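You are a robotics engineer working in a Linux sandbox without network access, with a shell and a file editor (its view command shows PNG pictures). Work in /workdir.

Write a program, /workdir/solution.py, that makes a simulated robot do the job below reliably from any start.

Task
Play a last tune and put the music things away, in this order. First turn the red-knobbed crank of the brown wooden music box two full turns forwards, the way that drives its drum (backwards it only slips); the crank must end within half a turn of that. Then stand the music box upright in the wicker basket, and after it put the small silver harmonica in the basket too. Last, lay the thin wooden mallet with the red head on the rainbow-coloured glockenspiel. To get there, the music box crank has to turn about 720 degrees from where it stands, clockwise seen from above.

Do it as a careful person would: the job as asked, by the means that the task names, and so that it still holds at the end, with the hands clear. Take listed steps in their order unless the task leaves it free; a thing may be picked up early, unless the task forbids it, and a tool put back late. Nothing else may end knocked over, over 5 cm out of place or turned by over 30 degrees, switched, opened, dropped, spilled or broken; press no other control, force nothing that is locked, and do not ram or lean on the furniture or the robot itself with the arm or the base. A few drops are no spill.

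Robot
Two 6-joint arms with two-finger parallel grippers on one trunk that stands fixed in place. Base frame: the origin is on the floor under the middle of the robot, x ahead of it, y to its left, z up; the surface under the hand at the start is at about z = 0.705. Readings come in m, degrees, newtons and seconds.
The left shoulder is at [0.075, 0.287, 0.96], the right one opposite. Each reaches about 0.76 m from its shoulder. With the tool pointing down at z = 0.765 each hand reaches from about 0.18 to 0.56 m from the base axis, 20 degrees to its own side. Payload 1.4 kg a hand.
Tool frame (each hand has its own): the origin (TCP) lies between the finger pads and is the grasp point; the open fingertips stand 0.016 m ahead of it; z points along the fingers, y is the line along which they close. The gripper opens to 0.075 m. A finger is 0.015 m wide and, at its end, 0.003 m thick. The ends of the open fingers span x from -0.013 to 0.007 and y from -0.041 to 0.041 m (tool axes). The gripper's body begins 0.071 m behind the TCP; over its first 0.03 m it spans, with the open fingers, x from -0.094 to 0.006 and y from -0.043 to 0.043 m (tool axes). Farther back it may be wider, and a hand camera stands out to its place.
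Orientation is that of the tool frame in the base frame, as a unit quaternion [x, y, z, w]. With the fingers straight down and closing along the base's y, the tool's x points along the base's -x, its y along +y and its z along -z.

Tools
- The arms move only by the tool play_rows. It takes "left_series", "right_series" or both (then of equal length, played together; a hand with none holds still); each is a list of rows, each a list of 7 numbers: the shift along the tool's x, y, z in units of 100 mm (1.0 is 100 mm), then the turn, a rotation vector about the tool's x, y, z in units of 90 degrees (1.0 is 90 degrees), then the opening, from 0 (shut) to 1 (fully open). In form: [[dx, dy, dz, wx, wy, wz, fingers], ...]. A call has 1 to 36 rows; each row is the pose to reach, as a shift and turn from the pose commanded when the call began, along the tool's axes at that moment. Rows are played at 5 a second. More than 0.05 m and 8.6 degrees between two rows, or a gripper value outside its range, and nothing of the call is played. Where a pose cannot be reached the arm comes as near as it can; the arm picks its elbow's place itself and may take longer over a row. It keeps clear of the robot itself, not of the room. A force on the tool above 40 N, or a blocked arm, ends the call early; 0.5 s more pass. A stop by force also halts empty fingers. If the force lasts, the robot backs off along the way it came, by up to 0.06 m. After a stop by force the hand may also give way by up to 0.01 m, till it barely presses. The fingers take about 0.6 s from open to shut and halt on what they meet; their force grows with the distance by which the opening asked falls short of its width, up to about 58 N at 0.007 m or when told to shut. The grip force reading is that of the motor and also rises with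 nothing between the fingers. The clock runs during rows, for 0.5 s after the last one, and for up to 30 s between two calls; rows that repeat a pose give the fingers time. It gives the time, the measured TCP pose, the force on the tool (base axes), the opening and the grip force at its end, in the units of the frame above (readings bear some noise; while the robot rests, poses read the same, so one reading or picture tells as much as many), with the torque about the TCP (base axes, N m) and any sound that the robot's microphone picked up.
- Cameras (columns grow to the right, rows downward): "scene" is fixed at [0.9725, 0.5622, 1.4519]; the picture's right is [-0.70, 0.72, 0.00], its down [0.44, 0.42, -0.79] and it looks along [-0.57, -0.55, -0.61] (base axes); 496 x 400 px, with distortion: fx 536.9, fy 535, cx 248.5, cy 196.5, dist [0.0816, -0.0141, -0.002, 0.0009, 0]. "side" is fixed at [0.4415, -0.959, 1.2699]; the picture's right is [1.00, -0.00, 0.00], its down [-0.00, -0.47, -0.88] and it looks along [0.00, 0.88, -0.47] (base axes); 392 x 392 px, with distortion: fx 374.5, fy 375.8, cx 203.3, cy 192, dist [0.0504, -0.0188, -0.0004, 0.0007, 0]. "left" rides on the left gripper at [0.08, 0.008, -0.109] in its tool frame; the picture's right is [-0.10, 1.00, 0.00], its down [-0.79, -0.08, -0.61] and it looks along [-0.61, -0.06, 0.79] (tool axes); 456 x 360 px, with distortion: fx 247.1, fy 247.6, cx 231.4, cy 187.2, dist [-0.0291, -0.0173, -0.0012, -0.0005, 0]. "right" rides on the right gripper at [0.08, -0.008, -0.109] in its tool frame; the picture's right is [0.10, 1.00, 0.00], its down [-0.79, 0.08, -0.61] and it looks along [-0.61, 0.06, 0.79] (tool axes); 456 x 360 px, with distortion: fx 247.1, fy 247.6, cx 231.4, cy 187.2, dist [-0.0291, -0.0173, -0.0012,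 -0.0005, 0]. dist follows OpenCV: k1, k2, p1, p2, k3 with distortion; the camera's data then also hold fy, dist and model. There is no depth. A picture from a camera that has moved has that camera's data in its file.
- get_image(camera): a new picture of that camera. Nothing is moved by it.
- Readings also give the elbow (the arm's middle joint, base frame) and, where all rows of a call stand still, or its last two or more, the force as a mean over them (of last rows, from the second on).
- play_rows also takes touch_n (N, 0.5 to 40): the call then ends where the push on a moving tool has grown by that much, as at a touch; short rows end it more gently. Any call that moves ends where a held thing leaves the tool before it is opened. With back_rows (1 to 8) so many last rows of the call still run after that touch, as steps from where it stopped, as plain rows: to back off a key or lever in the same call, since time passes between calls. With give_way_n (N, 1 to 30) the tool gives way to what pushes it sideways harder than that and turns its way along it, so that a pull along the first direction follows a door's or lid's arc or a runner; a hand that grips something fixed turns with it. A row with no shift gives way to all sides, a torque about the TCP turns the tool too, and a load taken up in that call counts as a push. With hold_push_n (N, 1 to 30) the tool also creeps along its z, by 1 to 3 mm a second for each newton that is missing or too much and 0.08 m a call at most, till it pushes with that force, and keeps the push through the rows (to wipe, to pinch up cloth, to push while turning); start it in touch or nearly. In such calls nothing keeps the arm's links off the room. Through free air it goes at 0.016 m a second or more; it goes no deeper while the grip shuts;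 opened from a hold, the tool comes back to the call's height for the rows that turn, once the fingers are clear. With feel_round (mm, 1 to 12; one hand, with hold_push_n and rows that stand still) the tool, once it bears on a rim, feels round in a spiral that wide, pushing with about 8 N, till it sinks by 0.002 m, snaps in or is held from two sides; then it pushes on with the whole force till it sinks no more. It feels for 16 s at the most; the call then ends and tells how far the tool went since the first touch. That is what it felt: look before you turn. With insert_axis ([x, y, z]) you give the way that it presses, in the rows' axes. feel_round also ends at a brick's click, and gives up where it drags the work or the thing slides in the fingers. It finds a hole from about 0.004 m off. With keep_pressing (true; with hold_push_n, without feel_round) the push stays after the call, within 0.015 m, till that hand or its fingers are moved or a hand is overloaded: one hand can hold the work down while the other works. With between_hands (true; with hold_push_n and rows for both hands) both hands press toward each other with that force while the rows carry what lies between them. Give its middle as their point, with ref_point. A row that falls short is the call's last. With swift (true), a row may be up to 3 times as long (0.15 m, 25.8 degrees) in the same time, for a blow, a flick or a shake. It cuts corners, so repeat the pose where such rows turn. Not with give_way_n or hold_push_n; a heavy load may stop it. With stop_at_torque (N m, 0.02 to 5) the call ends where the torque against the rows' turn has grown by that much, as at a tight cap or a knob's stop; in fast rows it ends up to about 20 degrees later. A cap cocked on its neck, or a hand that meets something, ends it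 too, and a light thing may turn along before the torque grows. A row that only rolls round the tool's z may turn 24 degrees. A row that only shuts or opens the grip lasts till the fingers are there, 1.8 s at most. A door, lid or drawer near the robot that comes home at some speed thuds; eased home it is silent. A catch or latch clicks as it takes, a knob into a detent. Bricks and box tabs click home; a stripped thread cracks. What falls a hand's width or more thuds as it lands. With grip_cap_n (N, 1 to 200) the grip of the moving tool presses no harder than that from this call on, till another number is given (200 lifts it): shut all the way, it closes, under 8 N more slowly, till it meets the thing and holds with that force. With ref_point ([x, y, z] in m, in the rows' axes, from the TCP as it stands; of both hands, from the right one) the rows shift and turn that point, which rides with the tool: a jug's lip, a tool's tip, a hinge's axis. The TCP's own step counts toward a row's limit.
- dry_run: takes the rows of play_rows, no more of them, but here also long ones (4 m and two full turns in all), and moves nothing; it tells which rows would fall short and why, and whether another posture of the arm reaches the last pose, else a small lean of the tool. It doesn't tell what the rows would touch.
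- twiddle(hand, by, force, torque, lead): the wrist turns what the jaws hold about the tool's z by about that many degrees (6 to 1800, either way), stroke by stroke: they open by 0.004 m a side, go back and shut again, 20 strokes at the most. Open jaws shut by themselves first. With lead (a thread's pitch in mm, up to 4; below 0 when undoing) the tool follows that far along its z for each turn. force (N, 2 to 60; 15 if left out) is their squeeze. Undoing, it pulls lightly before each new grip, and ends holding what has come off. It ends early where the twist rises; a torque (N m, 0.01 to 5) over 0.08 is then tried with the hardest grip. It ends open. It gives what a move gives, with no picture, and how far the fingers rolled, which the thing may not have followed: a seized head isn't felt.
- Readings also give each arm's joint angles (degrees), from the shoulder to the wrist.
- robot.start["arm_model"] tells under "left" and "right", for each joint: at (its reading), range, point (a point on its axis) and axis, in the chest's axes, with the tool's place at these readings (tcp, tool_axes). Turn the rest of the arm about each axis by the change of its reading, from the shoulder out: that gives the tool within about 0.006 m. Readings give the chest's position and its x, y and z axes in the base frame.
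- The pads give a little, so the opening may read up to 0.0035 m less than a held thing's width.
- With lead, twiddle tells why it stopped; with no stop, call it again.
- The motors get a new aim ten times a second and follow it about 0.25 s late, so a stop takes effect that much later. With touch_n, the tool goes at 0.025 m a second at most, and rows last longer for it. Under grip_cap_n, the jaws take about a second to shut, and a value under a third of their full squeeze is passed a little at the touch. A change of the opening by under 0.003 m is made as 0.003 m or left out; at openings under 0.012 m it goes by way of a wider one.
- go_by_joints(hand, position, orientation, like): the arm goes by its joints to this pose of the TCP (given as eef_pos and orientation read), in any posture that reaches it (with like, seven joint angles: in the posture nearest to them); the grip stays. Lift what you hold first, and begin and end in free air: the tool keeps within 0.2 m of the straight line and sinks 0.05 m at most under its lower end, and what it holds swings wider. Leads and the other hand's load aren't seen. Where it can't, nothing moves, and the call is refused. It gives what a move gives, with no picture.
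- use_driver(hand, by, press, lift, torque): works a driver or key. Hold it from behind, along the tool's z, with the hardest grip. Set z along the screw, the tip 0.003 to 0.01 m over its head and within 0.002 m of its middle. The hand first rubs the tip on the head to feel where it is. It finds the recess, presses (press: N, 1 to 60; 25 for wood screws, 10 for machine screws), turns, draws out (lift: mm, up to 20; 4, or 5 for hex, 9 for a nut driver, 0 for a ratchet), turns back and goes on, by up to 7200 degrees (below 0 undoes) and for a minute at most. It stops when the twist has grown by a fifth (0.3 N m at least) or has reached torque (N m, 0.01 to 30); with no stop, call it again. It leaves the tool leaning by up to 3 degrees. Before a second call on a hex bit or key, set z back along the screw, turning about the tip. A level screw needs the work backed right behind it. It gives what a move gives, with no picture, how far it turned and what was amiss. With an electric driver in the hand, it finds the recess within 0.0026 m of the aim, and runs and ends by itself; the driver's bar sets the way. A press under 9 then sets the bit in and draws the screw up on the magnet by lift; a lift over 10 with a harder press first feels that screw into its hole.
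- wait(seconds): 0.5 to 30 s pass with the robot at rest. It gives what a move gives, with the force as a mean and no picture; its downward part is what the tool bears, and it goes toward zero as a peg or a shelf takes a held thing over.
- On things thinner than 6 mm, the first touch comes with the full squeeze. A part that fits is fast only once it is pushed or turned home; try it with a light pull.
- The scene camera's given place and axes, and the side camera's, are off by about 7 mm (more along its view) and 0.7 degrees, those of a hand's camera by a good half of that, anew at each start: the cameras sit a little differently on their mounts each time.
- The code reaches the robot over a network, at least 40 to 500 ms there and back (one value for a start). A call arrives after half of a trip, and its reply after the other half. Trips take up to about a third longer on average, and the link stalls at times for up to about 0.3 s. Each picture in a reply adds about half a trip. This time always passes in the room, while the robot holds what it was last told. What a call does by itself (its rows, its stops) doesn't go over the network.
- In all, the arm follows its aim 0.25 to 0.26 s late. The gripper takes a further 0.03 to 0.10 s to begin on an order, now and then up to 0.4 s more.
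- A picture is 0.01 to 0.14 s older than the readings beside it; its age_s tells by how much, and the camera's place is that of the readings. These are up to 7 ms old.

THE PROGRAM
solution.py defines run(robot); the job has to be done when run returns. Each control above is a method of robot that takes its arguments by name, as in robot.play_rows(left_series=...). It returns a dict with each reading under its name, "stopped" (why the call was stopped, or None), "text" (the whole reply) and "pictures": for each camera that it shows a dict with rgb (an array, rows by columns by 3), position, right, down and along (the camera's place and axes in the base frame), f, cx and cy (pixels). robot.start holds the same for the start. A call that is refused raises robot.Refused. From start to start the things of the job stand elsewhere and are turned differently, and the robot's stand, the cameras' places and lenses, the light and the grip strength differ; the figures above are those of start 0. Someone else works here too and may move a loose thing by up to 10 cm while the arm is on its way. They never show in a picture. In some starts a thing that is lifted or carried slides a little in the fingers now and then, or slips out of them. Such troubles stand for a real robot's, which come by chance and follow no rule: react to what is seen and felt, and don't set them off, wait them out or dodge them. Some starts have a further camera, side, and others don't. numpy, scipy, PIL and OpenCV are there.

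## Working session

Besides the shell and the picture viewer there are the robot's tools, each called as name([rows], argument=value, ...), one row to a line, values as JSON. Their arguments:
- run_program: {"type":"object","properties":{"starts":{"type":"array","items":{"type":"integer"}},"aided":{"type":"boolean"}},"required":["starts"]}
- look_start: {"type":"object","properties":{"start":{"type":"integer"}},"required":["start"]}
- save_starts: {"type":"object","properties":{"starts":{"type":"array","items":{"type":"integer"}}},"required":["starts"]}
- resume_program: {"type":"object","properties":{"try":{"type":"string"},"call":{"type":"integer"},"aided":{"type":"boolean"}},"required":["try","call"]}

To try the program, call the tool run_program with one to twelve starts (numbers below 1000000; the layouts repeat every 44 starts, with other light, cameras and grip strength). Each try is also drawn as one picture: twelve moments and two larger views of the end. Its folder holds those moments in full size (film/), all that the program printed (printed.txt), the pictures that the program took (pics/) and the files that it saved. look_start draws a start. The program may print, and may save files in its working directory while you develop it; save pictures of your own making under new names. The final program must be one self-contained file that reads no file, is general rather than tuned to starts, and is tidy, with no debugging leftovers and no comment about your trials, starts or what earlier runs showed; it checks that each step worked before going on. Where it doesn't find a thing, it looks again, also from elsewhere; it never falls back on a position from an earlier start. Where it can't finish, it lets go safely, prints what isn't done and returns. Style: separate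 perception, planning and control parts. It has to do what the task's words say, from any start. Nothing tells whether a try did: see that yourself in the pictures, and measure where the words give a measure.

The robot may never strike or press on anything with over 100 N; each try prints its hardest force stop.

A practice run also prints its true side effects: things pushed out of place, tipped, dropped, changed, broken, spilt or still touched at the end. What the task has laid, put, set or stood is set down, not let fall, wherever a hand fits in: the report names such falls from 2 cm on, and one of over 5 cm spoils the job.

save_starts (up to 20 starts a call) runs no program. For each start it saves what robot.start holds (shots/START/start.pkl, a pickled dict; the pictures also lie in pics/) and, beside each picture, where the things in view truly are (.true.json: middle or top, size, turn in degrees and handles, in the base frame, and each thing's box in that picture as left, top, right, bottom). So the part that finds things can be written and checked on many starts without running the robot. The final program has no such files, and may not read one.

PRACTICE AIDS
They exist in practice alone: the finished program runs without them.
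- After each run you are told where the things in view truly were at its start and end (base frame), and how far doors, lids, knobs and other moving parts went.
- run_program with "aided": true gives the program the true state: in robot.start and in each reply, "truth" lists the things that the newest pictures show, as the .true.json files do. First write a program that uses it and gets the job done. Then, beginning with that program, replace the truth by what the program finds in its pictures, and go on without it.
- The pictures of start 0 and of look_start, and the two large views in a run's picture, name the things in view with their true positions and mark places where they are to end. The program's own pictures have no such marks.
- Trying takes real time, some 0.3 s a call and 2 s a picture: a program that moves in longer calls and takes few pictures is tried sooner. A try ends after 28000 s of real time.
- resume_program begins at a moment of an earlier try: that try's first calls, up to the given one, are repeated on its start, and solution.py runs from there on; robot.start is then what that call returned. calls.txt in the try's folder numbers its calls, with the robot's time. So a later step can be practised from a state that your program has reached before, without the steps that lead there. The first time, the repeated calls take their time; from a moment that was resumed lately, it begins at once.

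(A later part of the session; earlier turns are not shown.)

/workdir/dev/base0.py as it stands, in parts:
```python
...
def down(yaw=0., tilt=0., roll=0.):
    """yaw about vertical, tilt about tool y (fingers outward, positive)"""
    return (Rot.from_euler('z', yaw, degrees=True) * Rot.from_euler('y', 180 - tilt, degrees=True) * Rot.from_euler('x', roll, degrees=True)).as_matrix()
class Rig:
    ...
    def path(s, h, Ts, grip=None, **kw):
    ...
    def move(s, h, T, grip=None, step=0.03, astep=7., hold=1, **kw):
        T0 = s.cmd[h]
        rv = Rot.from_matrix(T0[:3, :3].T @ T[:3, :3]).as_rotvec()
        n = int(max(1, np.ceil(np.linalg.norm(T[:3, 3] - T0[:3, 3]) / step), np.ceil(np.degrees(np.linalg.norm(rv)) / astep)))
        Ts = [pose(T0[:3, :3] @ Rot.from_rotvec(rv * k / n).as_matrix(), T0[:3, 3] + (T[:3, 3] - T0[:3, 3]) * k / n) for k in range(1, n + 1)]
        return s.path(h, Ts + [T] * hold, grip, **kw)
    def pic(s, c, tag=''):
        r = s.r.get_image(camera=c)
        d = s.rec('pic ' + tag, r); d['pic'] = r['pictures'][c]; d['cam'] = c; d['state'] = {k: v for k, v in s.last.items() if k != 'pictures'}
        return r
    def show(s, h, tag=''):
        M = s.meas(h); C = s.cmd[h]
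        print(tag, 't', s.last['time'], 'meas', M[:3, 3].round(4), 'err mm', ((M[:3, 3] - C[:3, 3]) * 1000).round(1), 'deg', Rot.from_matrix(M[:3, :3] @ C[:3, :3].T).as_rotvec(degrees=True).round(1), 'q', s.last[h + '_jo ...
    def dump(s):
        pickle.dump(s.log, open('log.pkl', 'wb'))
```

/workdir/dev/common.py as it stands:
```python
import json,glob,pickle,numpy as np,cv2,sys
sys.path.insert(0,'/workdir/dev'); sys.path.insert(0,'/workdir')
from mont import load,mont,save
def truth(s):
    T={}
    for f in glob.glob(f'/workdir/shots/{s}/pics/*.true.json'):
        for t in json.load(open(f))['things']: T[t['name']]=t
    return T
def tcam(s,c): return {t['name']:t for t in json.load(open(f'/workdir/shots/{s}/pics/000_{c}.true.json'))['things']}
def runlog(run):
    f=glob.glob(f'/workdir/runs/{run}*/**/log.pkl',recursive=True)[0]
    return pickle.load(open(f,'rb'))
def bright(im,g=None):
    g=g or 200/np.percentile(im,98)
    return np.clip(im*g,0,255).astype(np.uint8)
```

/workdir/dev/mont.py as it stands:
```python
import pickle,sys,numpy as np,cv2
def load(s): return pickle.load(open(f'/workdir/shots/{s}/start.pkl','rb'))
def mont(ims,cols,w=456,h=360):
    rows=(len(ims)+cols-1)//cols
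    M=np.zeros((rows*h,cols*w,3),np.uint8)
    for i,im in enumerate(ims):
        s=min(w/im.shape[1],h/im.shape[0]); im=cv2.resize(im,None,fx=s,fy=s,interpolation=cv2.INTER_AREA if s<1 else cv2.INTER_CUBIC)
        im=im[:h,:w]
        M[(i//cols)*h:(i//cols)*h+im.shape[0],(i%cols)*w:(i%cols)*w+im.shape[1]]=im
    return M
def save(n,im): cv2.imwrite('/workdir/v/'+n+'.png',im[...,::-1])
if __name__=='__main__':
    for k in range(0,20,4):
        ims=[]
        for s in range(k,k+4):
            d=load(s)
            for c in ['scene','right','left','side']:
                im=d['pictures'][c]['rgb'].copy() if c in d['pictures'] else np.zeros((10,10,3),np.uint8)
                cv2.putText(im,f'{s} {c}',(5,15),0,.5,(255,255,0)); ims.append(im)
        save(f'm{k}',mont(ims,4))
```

View /workdir/v/a.png

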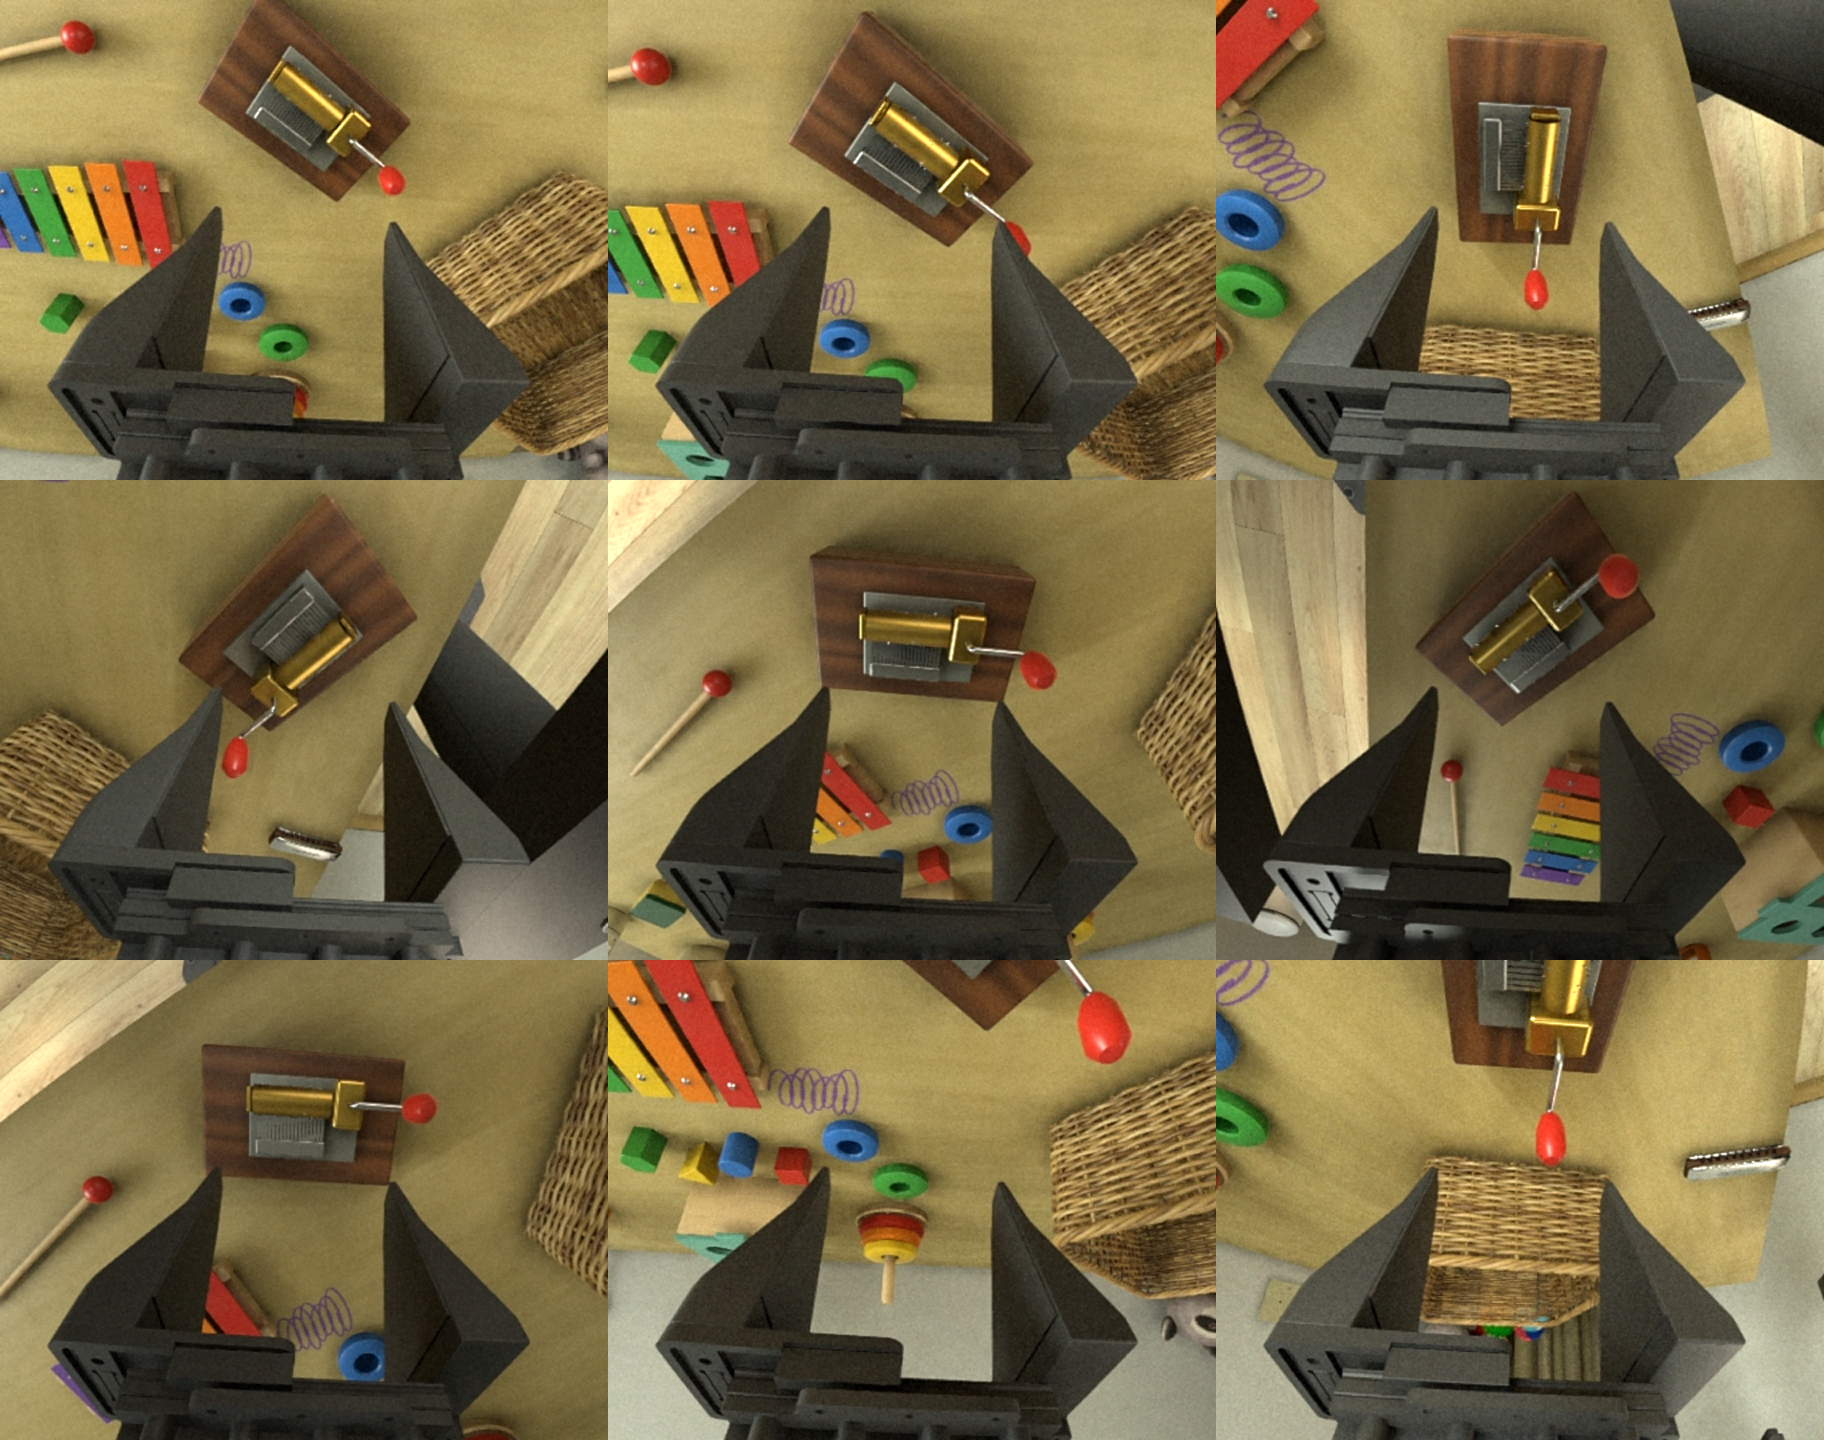

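View /workdir/v/b.png

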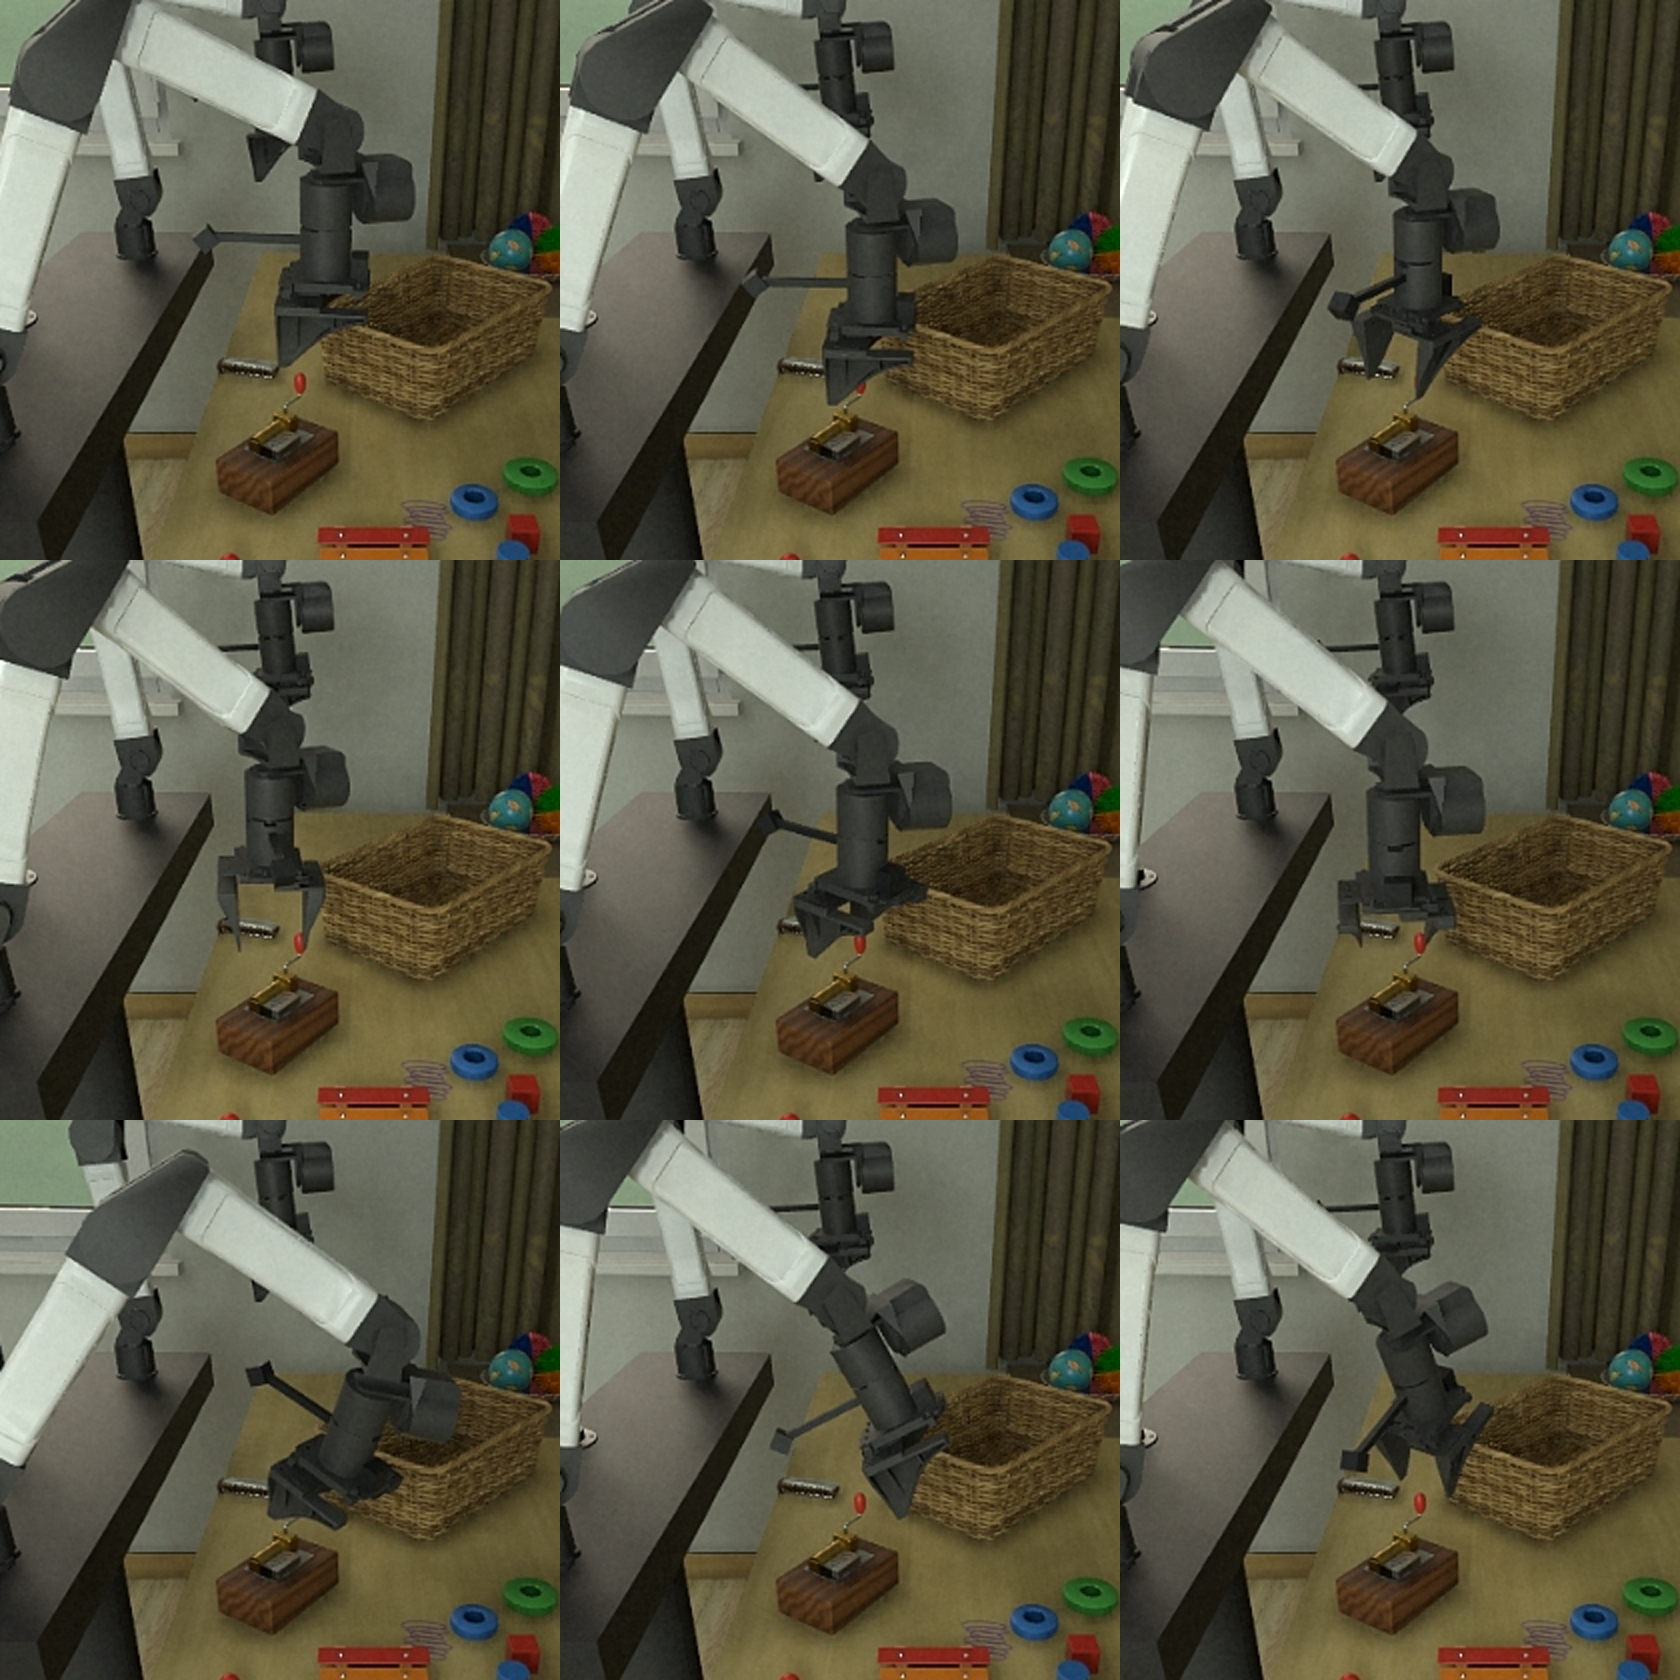

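```bash
cd /workdir; cat > dev/geo.py <<'E'
import numpy as np,cv2
from scipy.spatial.transform import Rotation as Rot
from scipy.optimize import least_squares
from scipy import ndimage as ndi
def pose(R,p):
    T=np.eye(4);T[:3,:3]=R;T[:3,3]=p;return T
def flat(x,y,z,yaw): return pose(Rot.from_euler('z',yaw,degrees=True).as_matrix(),[x,y,z])
def app(T,P): return np.asarray(P)@T[:3,:3].T+T[:3,3]
def exp6(v): return pose(Rot.from_rotvec(v[3:6]).as_matrix(),v[:3])
def campose(p):
    R=np.array([p['right'],p['down'],p['along']]).T
    u,_,vt=np.linalg.svd(R); return pose(u@vt,p['position'])
def projc(p,Q):
    Q=np.asarray(Q);x=Q[...,0]/Q[...,2];y=Q[...,1]/Q[...,2];k1,k2,p1,p2,k3=p['dist'];r=x*x+y*y
    f=1+r*(k1+r*(k2+r*k3))
    return np.stack([p['cx']+p['f']*(x*f+2*p1*x*y+p2*(r+2*x*x)),p['cy']+p['fy']*(y*f+p1*(r+2*y*y)+2*p2*x*y)],-1)
def proj(p,T,P): return projc(p,app(np.linalg.inv(T),P))
def cuboid(x0,x1,y0,y1,z0,z1):
    c=np.array([[x0,y0],[x1,y0],[x1,y1],[x0,y1]]);S=[]
    for i in range(4):
        a,b=c[i],c[(i+1)%4]
        S+=[([*a,z1],[*b,z1]),([*a,z0],[*b,z0]),([*a,z0],[*a,z1])]
    return np.array(S)
def draw(im,p,T,S,k=1,col=(0,255,255)):
    for a,b in S:
        u=proj(p,T,np.linspace(a,b,8)); cv2.polylines(im,[np.round(((u+.5)*k-.5)*16).astype(np.int32)],False,col,1,cv2.LINE_AA,4)
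E
python3 - <<'E'
import sys; sys.path.insert(0,'dev')
from common import *
from geo import *
L=[d for d in runlog('004') if d.get('cam')=='right'][1:]
B=flat(.341,-.149,.705,56)
ims=[]
for i in [2,4,5,3]:
    p=L[i]['pic'];T=np.linalg.inv(B)@campose(p)
    k=4
    im=cv2.resize(bright(p['rgb']),None,fx=k,fy=k,interpolation=cv2.INTER_CUBIC)
    draw(im,p,T,cuboid(-.07,.07,-.045,.045,0,.05),k)
    u=proj(p,T,[0.005,0,.06]); x0=int(u[0]//10*10-110); y0=max(0,int(u[1]//10*10-100))
    im=im[y0*k:(y0+220)*k,x0*k:(x0+220)*k].copy()
    print(i,x0,y0)
    ims.append(im)
save('a',mont(ims,2,880,880))
E
```

```text
2 120 20
4 120 10
5 120 10
3 110 20
```

View /workdir/v/a.png

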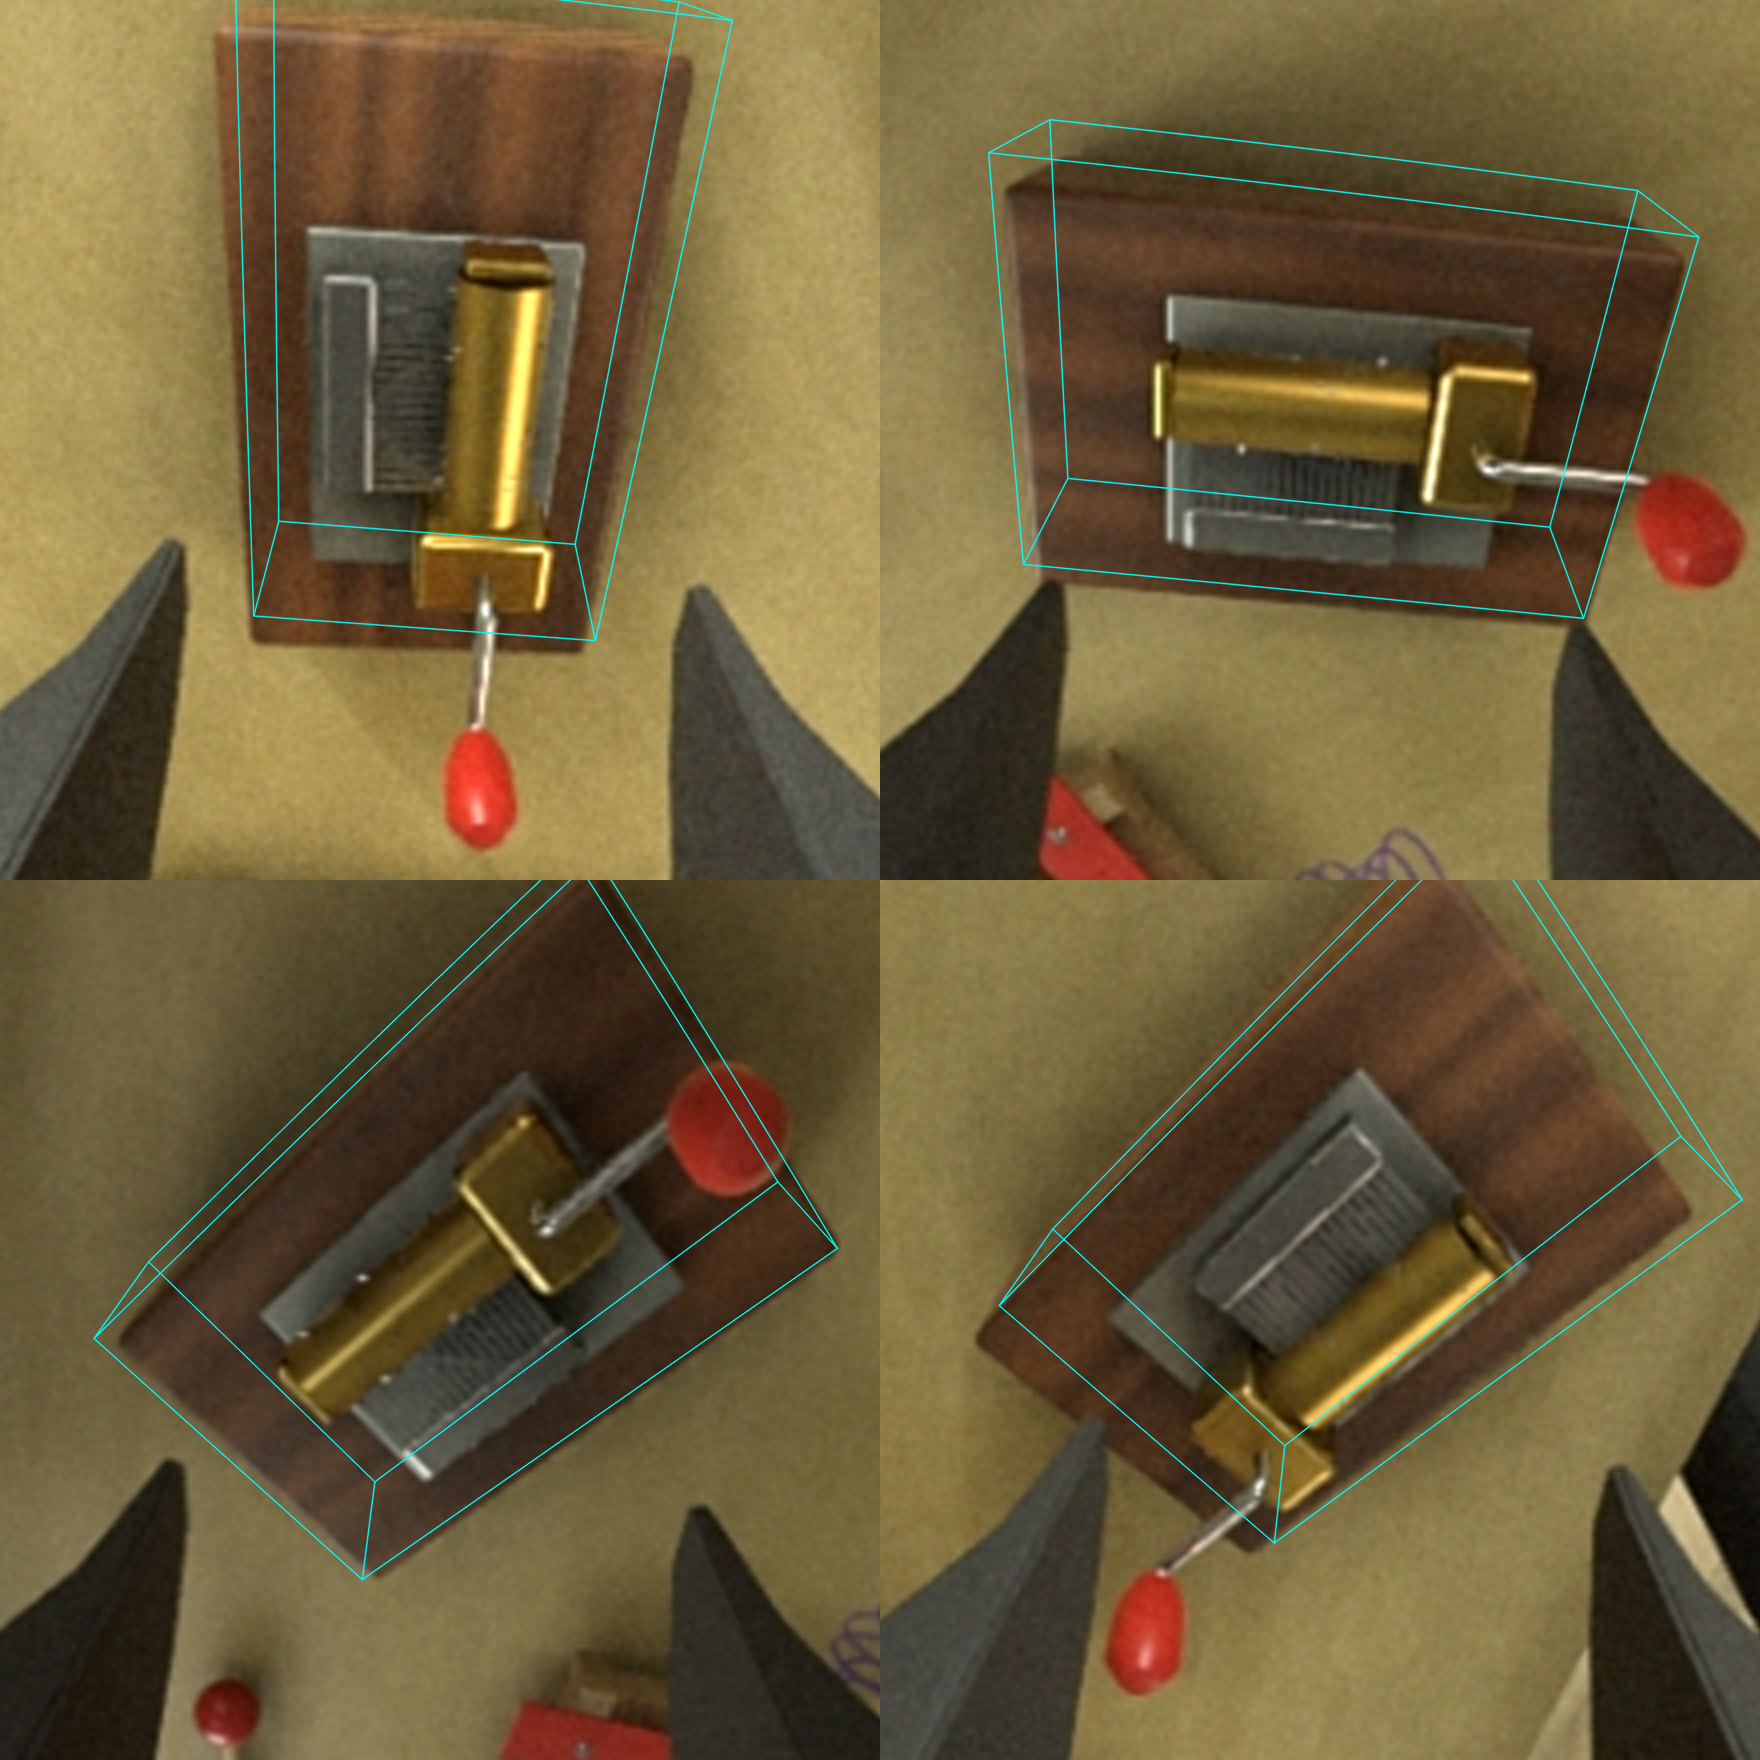

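```bash
cd /workdir; cat > dev/ba0.py <<'E'
import sys; sys.path.insert(0,'dev')
from common import *
from geo import *
np.set_printoptions(precision=1,suppress=True,linewidth=200)
L=[d for d in runlog('004') if d.get('cam')=='right'][1:]
B=flat(.341,-.149,.705,56)
V={2:((120,20,0,0),dict(w00=(215,31),w01=(694,62),w10=(251,643),w11=(585,654),p00=(308,227),p01=(585,244),p10=(312,560),g00=(418,535),g01=(553,540),g10=(416,610),g11=(545,612),c00=(323,277),c01=(376,280),c11=(370,492),c10=(324,490),bend=(487,622),knob=(480,790))),
4:((120,10,880,0),dict(w01=(1005,189),w11=(1686,259),w00=(1036,580),w10=(1585,626),p01=(1167,296),p11=(1532,329),p00=(1167,542),p10=(1485,567),g01=(1440,365),g11=(1537,369),g00=(1421,507),g10=(1510,514),c01=(1186,511),c00=(1186,548),c11=(1396,524),c10=(1390,564),bend=(1488,466),knob=(1690,531))),
5:((120,10,0,880),dict(w01=(117,1338),w00=(374,1583),w10=(838,1248),p01=(261,1313),p11=(526,1072),p10=(684,1285),g01=(457,1180),g11=(528,1112),g00=(549,1297),g10=(623,1238),c01=(405,1455),c00=(427,1480),c11=(563,1327),c10=(587,1347),bend=(544,1226),knob=(727,1129))),
3:((110,20,880,880),dict(w10=(974,1340),w11=(1252,1554),w01=(1694,1213),p00=(1360,1069),p10=(1110,1318),p01=(1529,1266),g00=(1246,1380),g10=(1193,1435),g01=(1337,1466),g11=(1284,1512),c00=(1357,1125),c01=(1383,1156),c11=(1221,1310),c10=(1196,1284),bend=(1259,1492),knob=(1147,1633)))}
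x0=np.array([.05, -.04,.04,-.025,.025,.052, .02,.038,0,.024, -.03,.015,-.024,-.015,.065, .029,.011,.09, .061,.011,.111]+[0]*24)
def pts(x):
    P={}
    for n,b in dict(w=(-.07,.07,-.045,.045,x[0]),p=x[1:6],g=(*x[6:10],.078),c=x[10:15]).items():
        for i in (0,1):
            for j in (0,1): P[f'{n}{i}{j}']=[b[i],b[2+j],b[4]]
    P['bend']=x[15:18];P['knob']=x[18:21];return P
def cam(x,k,i): return np.linalg.inv(B)@campose(L[i]['pic'])@exp6(x[21+6*k:27+6*k])
def res(x):
    P=pts(x);r=[]
    for k,(i,((a,b,c,d),ob)) in enumerate(V.items()):
        for n,u in ob.items():
            r+=list(proj(L[i]['pic'],cam(x,k,i),P[n])-((np.array(u)-(c,d)+.5)/4-.5+(a,b)))
    return np.array(r)
s=least_squares(res,x0,x_scale=.001);x=s.x
print(np.sqrt(np.mean(s.fun**2)));print(x[:21]*1000)
for k,i in enumerate(V):
    d=L[i];st=d['state']
    Tt=pose(Rot.from_quat(st['right_orientation']).as_matrix(),st['right_eef_pos'])
    X=np.linalg.inv(Tt)@campose(d['pic'])
    Ttrue=B@cam(x,k,i)@np.linalg.inv(X)
    print(i,'tcp err',(Ttrue[:3,3]-Tt[:3,3])*1000,'rot world',Rot.from_matrix(Ttrue[:3,:3]@Tt[:3,:3].T).as_rotvec(degrees=True),'rot tool',Rot.from_matrix(Tt[:3,:3].T@Ttrue[:3,:3]).as_rotvec(degrees=True),'pos tool',Tt[:3,:3].T@(Ttrue[:3,3]-Tt[:3,3])*1000,X[:3,3]*1000)
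ims=[]
for k,(i,((a,b,c,d),ob)) in enumerate(V.items()):
    p=L[i]['pic'];im=cv2.resize(bright(p['rgb']),None,fx=4,fy=4,interpolation=cv2.INTER_CUBIC);T=cam(x,k,i)
    t=np.linspace(0,2*np.pi,13)
    circ=lambda xx,r:[([xx,.011+r*np.cos(u),.064+r*np.sin(u)],[xx,.011+r*np.cos(v),.064+r*np.sin(v)]) for u,v in zip(t[:-1],t[1:])]
    for S in [cuboid(-.07,.07,-.045,.045,0,x[0]),cuboid(*x[6:10],x[5],.078),cuboid(*x[10:14],x[5],x[14]),circ(-.032,.009),circ(.019,.009),circ(-.005,.009)]:draw(im,p,T,S,4)
    ims.append(im[b*4:b*4+880,a*4:a*4+880])
save('a',mont(ims[:2],2,880,880))
E
python3 dev/ba0.py
```

```text
0.5137866661711653
[ 49.  -37.   39.7 -27.9  28.   54.2  18.8  37.   -3.4  25.7 -31.2  15.5 -23.3 -14.6  65.3  28.6  11.5  93.2  60.4  10.8 112.9]
2 tcp err [-4.4 -8.   1.8] rot world [ 1.1  1.7 -1.5] rot tool [-2.  -0.   1.5] pos tool [ 9.1 -0.9 -1.8] [  80.1   -7.3 -109.5]
4 tcp err [-2.4 -1.3  4.1] rot world [ 1.7  1.9 -0.9] rot tool [-0.4  2.5  0.9] pos tool [ 1.3 -2.5 -4.1] [  80.6   -7.4 -109.6]
5 tcp err [-0.9 -1.9  5.8] rot world [ 2.2  1.3 -0.6] rot tool [0.9 2.4 0.5] pos tool [-1.7 -1.2 -5.8] [  80.9   -8.2 -109.5]
3 tcp err [ -3.8 -11.4   1.7] rot world [ 1.4  1.6 -1.5] rot tool [-1.3 -1.6  1.5] pos tool [10.6  5.7 -1.6] [  79.6   -7.3 -109.4]
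```

View /workdir/v/a.png

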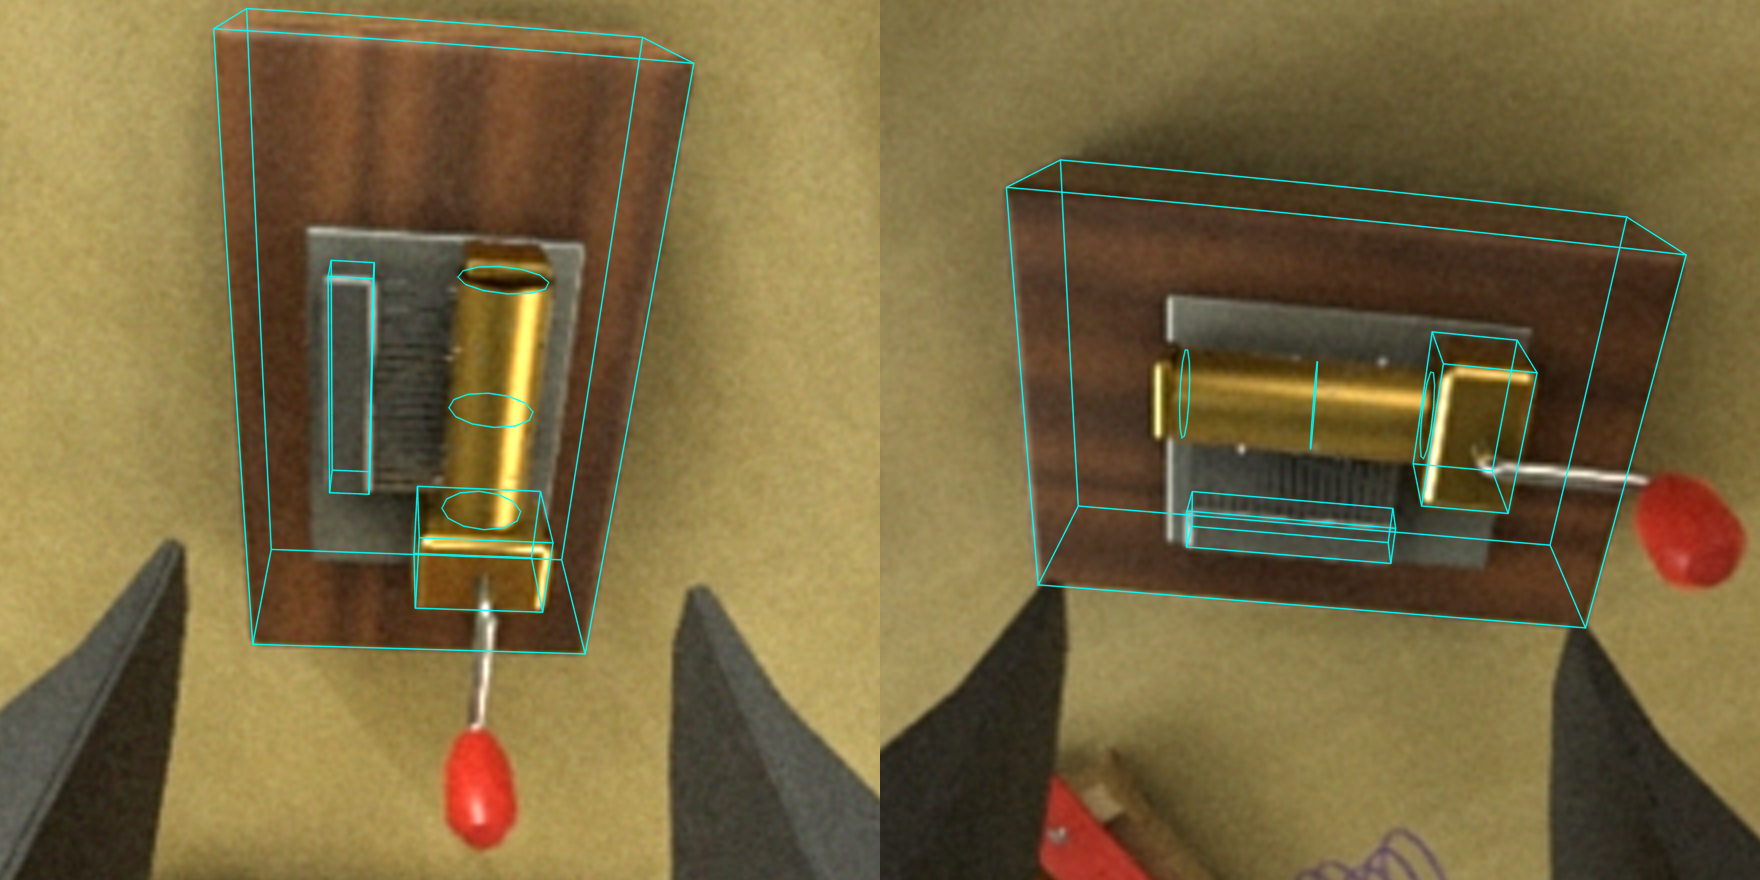

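```bash
cd /workdir
cat > dev/kin.py <<'E'
def unit(v):
    return v / np.linalg.norm(v, axis=-1, keepdims=True)
def wrap(a):
    return (a + np.pi) % (2 * np.pi) - np.pi
class Arm:
    def __init__(self, model, chest):
        self.used = [i for i, (low, high) in enumerate(model["range"]) if high > low]
        self.at = np.radians(model["at"])[self.used]
        self.low, self.high = np.radians(model["range"])[self.used].T
        self.points = np.array(model["point"])[self.used] + chest
        self.axes = unit(np.array(model["axis"])[self.used])
        self.tool = pose(Rot.from_matrix(np.array(model["tool_axes"]).T).as_matrix(), np.array(model["tcp"]) + chest)
        p, a = self.points, self.axes
        wrist = p[5] + a[5] * np.dot(p[4] - p[5], a[5])
        self.wrist_in_tool = self.tool[:3, :3].T @ (wrist - self.tool[:3, 3])
        self.offset = np.linalg.norm((p[1] - p[0])[:2])
        self.upper, self.fore, self.neck = np.linalg.norm([p[2] - p[1], p[3] - p[2], wrist - p[3]], axis=1)
        side = np.sign(a[0, 2])
        self.signs = np.array([side, 1, 1, 1, side, side])
        self.zero = self.at - self.signs * self._angles(self.tool)[0]
    def forward(self, q):
        T = np.eye(4); joints = []
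        for point, axis, turn in zip(self.points, self.axes, q - self.at):
            joints.append((T[:3, :3] @ point + T[:3, 3], T[:3, :3] @ axis))
            R = Rot.from_rotvec(axis * turn).as_matrix()
            T = T @ pose(R, point - R @ point)
        return T @ self.tool, joints
    def _angles(self, T):
        x, z = T[..., :3, 0], T[..., :3, 2]
        wrist = T[..., :3, :3] @ self.wrist_in_tool + T[..., :3, 3]
        d = wrist - self.points[0]
        bearing = np.arctan2(d[..., 1], d[..., 0])
        out = np.stack([np.cos(bearing), np.sin(bearing), 0 * bearing], -1)
        across = np.stack([-out[..., 1], out[..., 0], 0 * bearing], -1)
        pitch = np.pi - np.arctan2((z * out).sum(-1), -z[..., 2])
        swing = np.arcsin(np.clip((z * across).sum(-1), -1, 1))
        hinge = unit(np.cross(z, across))
        roll = np.arctan2((np.cross(hinge, x) * z).sum(-1) * -1, -(hinge * x).sum(-1))
        r = np.hypot(d[..., 0], d[..., 1]) - self.offset - self.neck * np.sin(pitch)
        h = wrist[..., 2] - self.points[1, 2] - self.neck * np.cos(pitch)
        span = np.hypot(r, h)
        bend = np.arccos(np.clip((span ** 2 - self.upper ** 2 - self.fore ** 2) / (2 * self.upper * self.fore), -1, 1))
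        lift = np.arctan2(r, h) - np.arctan2(self.fore * np.sin(bend), self.upper + self.fore * np.cos(bend))
        return np.stack([bearing, lift, bend, pitch - lift - bend, -swing, roll], -1), self.upper + self.fore - span
    def inverse(self, T):
        angles, spare = self._angles(T)
        middle = (self.low + self.high) / 2
        return middle + wrap(self.zero + self.signs * angles - middle), spare
E
python3 - <<'E'
import sys; sys.path.insert(0,'dev')
from common import *
from geo import *
exec(open('dev/kin.py').read())
np.set_printoptions(precision=1,suppress=True,linewidth=200)
d=load(0)
for h in('left','right'):
    A=Arm(d['arm_model'][h],d['chest position']); print(A.wrist_in_tool*1000,A.offset,A.upper,A.fore,A.neck,np.degrees(A.zero))
    for k in range(3):
        q=A.at+np.random.uniform(-.5,.5,6); print(np.degrees(A.inverse(A.forward(q)[0])[0]-q))
for l in runlog('004'):
    if l['tag']=='move':
        q=np.radians(l['right_joint angles'])[A.used];T=A.forward(q)[0]
        print((T[:3,3]-l['right_eef_pos'])*1000,(Rot.from_matrix(T[:3,:3])*Rot.from_quat(l['right_orientation']).inv()).as_rotvec(degrees=True))
for s in range(6):
  d=load(s)
  for h in('left','right'):
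    p=d['pictures'][h];X=np.linalg.inv(pose(Rot.from_quat(d[h+'_orientation']).as_matrix(),d[h+'_eef_pos']))@campose(p)
    print(s,h,X[:3,3]*1000,Rot.from_matrix(X[:3,:3]).as_euler('xyz',degrees=True),p['f'],p['cx'],p['cy'],p['dist']*100,p['rgb'].shape)
print([(s,list(load(s)['pictures'])) for s in range(60) if len(load(s)['pictures'])!=4])
E
```

```text
[ -44.    -0.  -166.2] 0.019972481067709123 0.2639762299905049 0.2522839868085171 0.07406076786855102 [ -0.    0.   13.8 -13.8  90.   -0. ]
[ 0.  0. -0.  0.  0.  0.]
[ 0.  0. -0.  0. -0.  0.]
[ 0. -0. -0. -0. -0.  0.]
[ -44.    -0.  -166.3] 0.020024235316236177 0.2639710590197343 0.25232673263053207 0.07400523205672783 [ -0.    0.   13.7 -13.8  90.   -0. ]
[-0.  0. -0.  0. -0. -0.]
[ 0.  0. -0.  0. -0. -0.]
[ 0.  0.  0. -0.  0. -0.]
[ 0.1  0.3 -0. ] [0.1 0.  0. ]
[-0.2  0.6  0.2] [ 0.  -0.1  0.1]
[0.  0.4 0.4] [ 0.1 -0.   0. ]
[0.2 0.6 0.2] [ 0.1  0.  -0. ]
[-0.3  0.2  0.1] [0. 0. 0.]
[ 0.   0.3 -0. ] [-0.  0. -0.]
[-0.3 -0.  -0.4] [-0.   0.1  0. ]
[-0.   0.4 -0.2] [-0.2  0.1 -0. ]
[0.2 0.  0.4] [-0.1 -0.  -0. ]
[-0.2  0.3  0.1] [0.1 0.1 0. ]
0 left [  80.2    7.9 -108.5] [-37.8   0.   95.7] 247.1 231.4 187.2 [-2.9 -1.7 -0.1 -0.1  0. ] (360, 456, 3)
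0 right [  80.6   -7.5 -109.4] [-37.7   0.   84.4] 247.1 231.4 187.2 [-2.9 -1.7 -0.1 -0.1  0. ] (360, 456, 3)
1 left [  80.2    7.5 -108.4] [-37.8   0.1  95.6] 247.1 231.4 187.2 [-2.9 -1.7 -0.1 -0.1  0. ] (360, 456, 3)
1 right [  79.6   -8.4 -109.3] [-37.7   0.   84.4] 247.1 231.4 187.2 [-2.9 -1.7 -0.1 -0.1  0. ] (360, 456, 3)
2 left [  79.6    8.3 -108.7] [-37.8  -0.1  95.6] 247.1 231.4 187.2 [-2.9 -1.7 -0.1 -0.1  0. ] (360, 456, 3)
2 right [  80.1   -6.8 -109.6] [-37.8  -0.1  84.5] 247.1 231.4 187.2 [-2.9 -1.7 -0.1 -0.1  0. ] (360, 456, 3)
3 left [  80.6    8.1 -108.6] [-37.7   0.1  95.4] 247.1 231.4 187.2 [-2.9 -1.7 -0.1 -0.1  0. ] (360, 456, 3)
3 right [  80.    -7.3 -108.1] [-37.7   0.1  84.3] 247.1 231.4 187.2 [-2.9 -1.7 -0.1 -0.1  0. ] (360, 456, 3)
4 left [  80.5    7.8 -108.3] [-37.8   0.1  95.6] 247.1 231.4 187.2 [-2.9 -1.7 -0.1 -0.1  0. ] (360, 456, 3)
4 right [  80.7   -8.  -109.5] [-37.7   0.   84.6] 247.1 231.4 187.2 [-2.9 -1.7 -0.1 -0.1  0. ] (360, 456, 3)
5 left [  80.8    7.5 -108.4] [-37.8  -0.1  95.7] 247.1 231.4 187.2 [-2.9 -1.7 -0.1 -0.1  0. ] (360, 456, 3)
5 right [  80.3   -8.9 -109.4] [-37.7  -0.   84.4] 247.1 231.4 187.2 [-2.9 -1.7 -0.1 -0.1  0. ] (360, 456, 3)
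[]
```

```bash
cd /workdir; cat > dev/e2.py <<'E'
def run(robot):
    g = Rig(robot)
    T = {t['name']: t for t in robot.start['truth']} if isinstance(robot.start['truth'], list) else robot.start['truth']
    c = np.array(T['music box']['centre'])
    rng = np.random.default_rng(1)
    park = {'left': pose(down(60), [0.15, 0.52, 1.0]), 'right': pose(down(-60), [0.15, -0.52, 1.0])}
    for h in park: g.move(h, park[h])
    for h in ('right', 'left'):
        A = Arm(robot.start['arm_model'][h], robot.start['chest position'])
        poses = []
        for k in range(20000):
            R = Rot.from_rotvec(np.r_[rng.uniform(-40, 40, 2), 0], degrees=True).as_matrix() @ down(rng.uniform(-170, 170))
            P = pose(R, c - R @ np.array([rng.uniform(-.04, .04), rng.uniform(-.03, .03), rng.uniform(.10, .17)]))
            q, spare = A.inverse(P)
            low = min((P @ np.array([*v, 1]))[2] for v in [(0, 0, .016), (.1, 0, -.1), (-.094, .06, -.06), (-.094, -.06, -.06)])
            if spare > .01 and (q > A.low + .1).all() and (q < A.high - .1).all() and low > .855: poses.append((q, P))
            if len(poses) == 20: break
        q0 = A.inverse(g.cmd[h])[0]
        while poses:
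            poses.sort(key=lambda a: np.abs(a[0] - q0).sum()); q, P = poses.pop(0)
            n = int(np.abs(q - q0).sum() / .06) + 2
            up = [A.forward(q0 + (q - q0) * k / n)[0] for k in range(1, n + 1)]
            g.path(h, up + [P, P]); g.show(h); g.pic(h, 'box'); q0 = q
        q = A.inverse(park[h])[0]; n = int(np.abs(q - q0).sum() / .06) + 2
        g.path(h, [A.forward(q0 + (q - q0) * k / n)[0] for k in range(1, n + 1)])
        s = 1 if h == 'left' else -1
        g.move(h, pose(down(s * 30), [0.33, s * 0.52, 0.86]))
        for o in (0.7, 0.35, 0., 1.):
            g.move(h, g.cmd[h], grip=o, hold=4); g.pic(h, 'fingers'); g.show(h)
        g.move(h, park[h])
    g.dump()
E
cat dev/base0.py dev/kin.py dev/e2.py > solution.py
```

```text
(no output)
```

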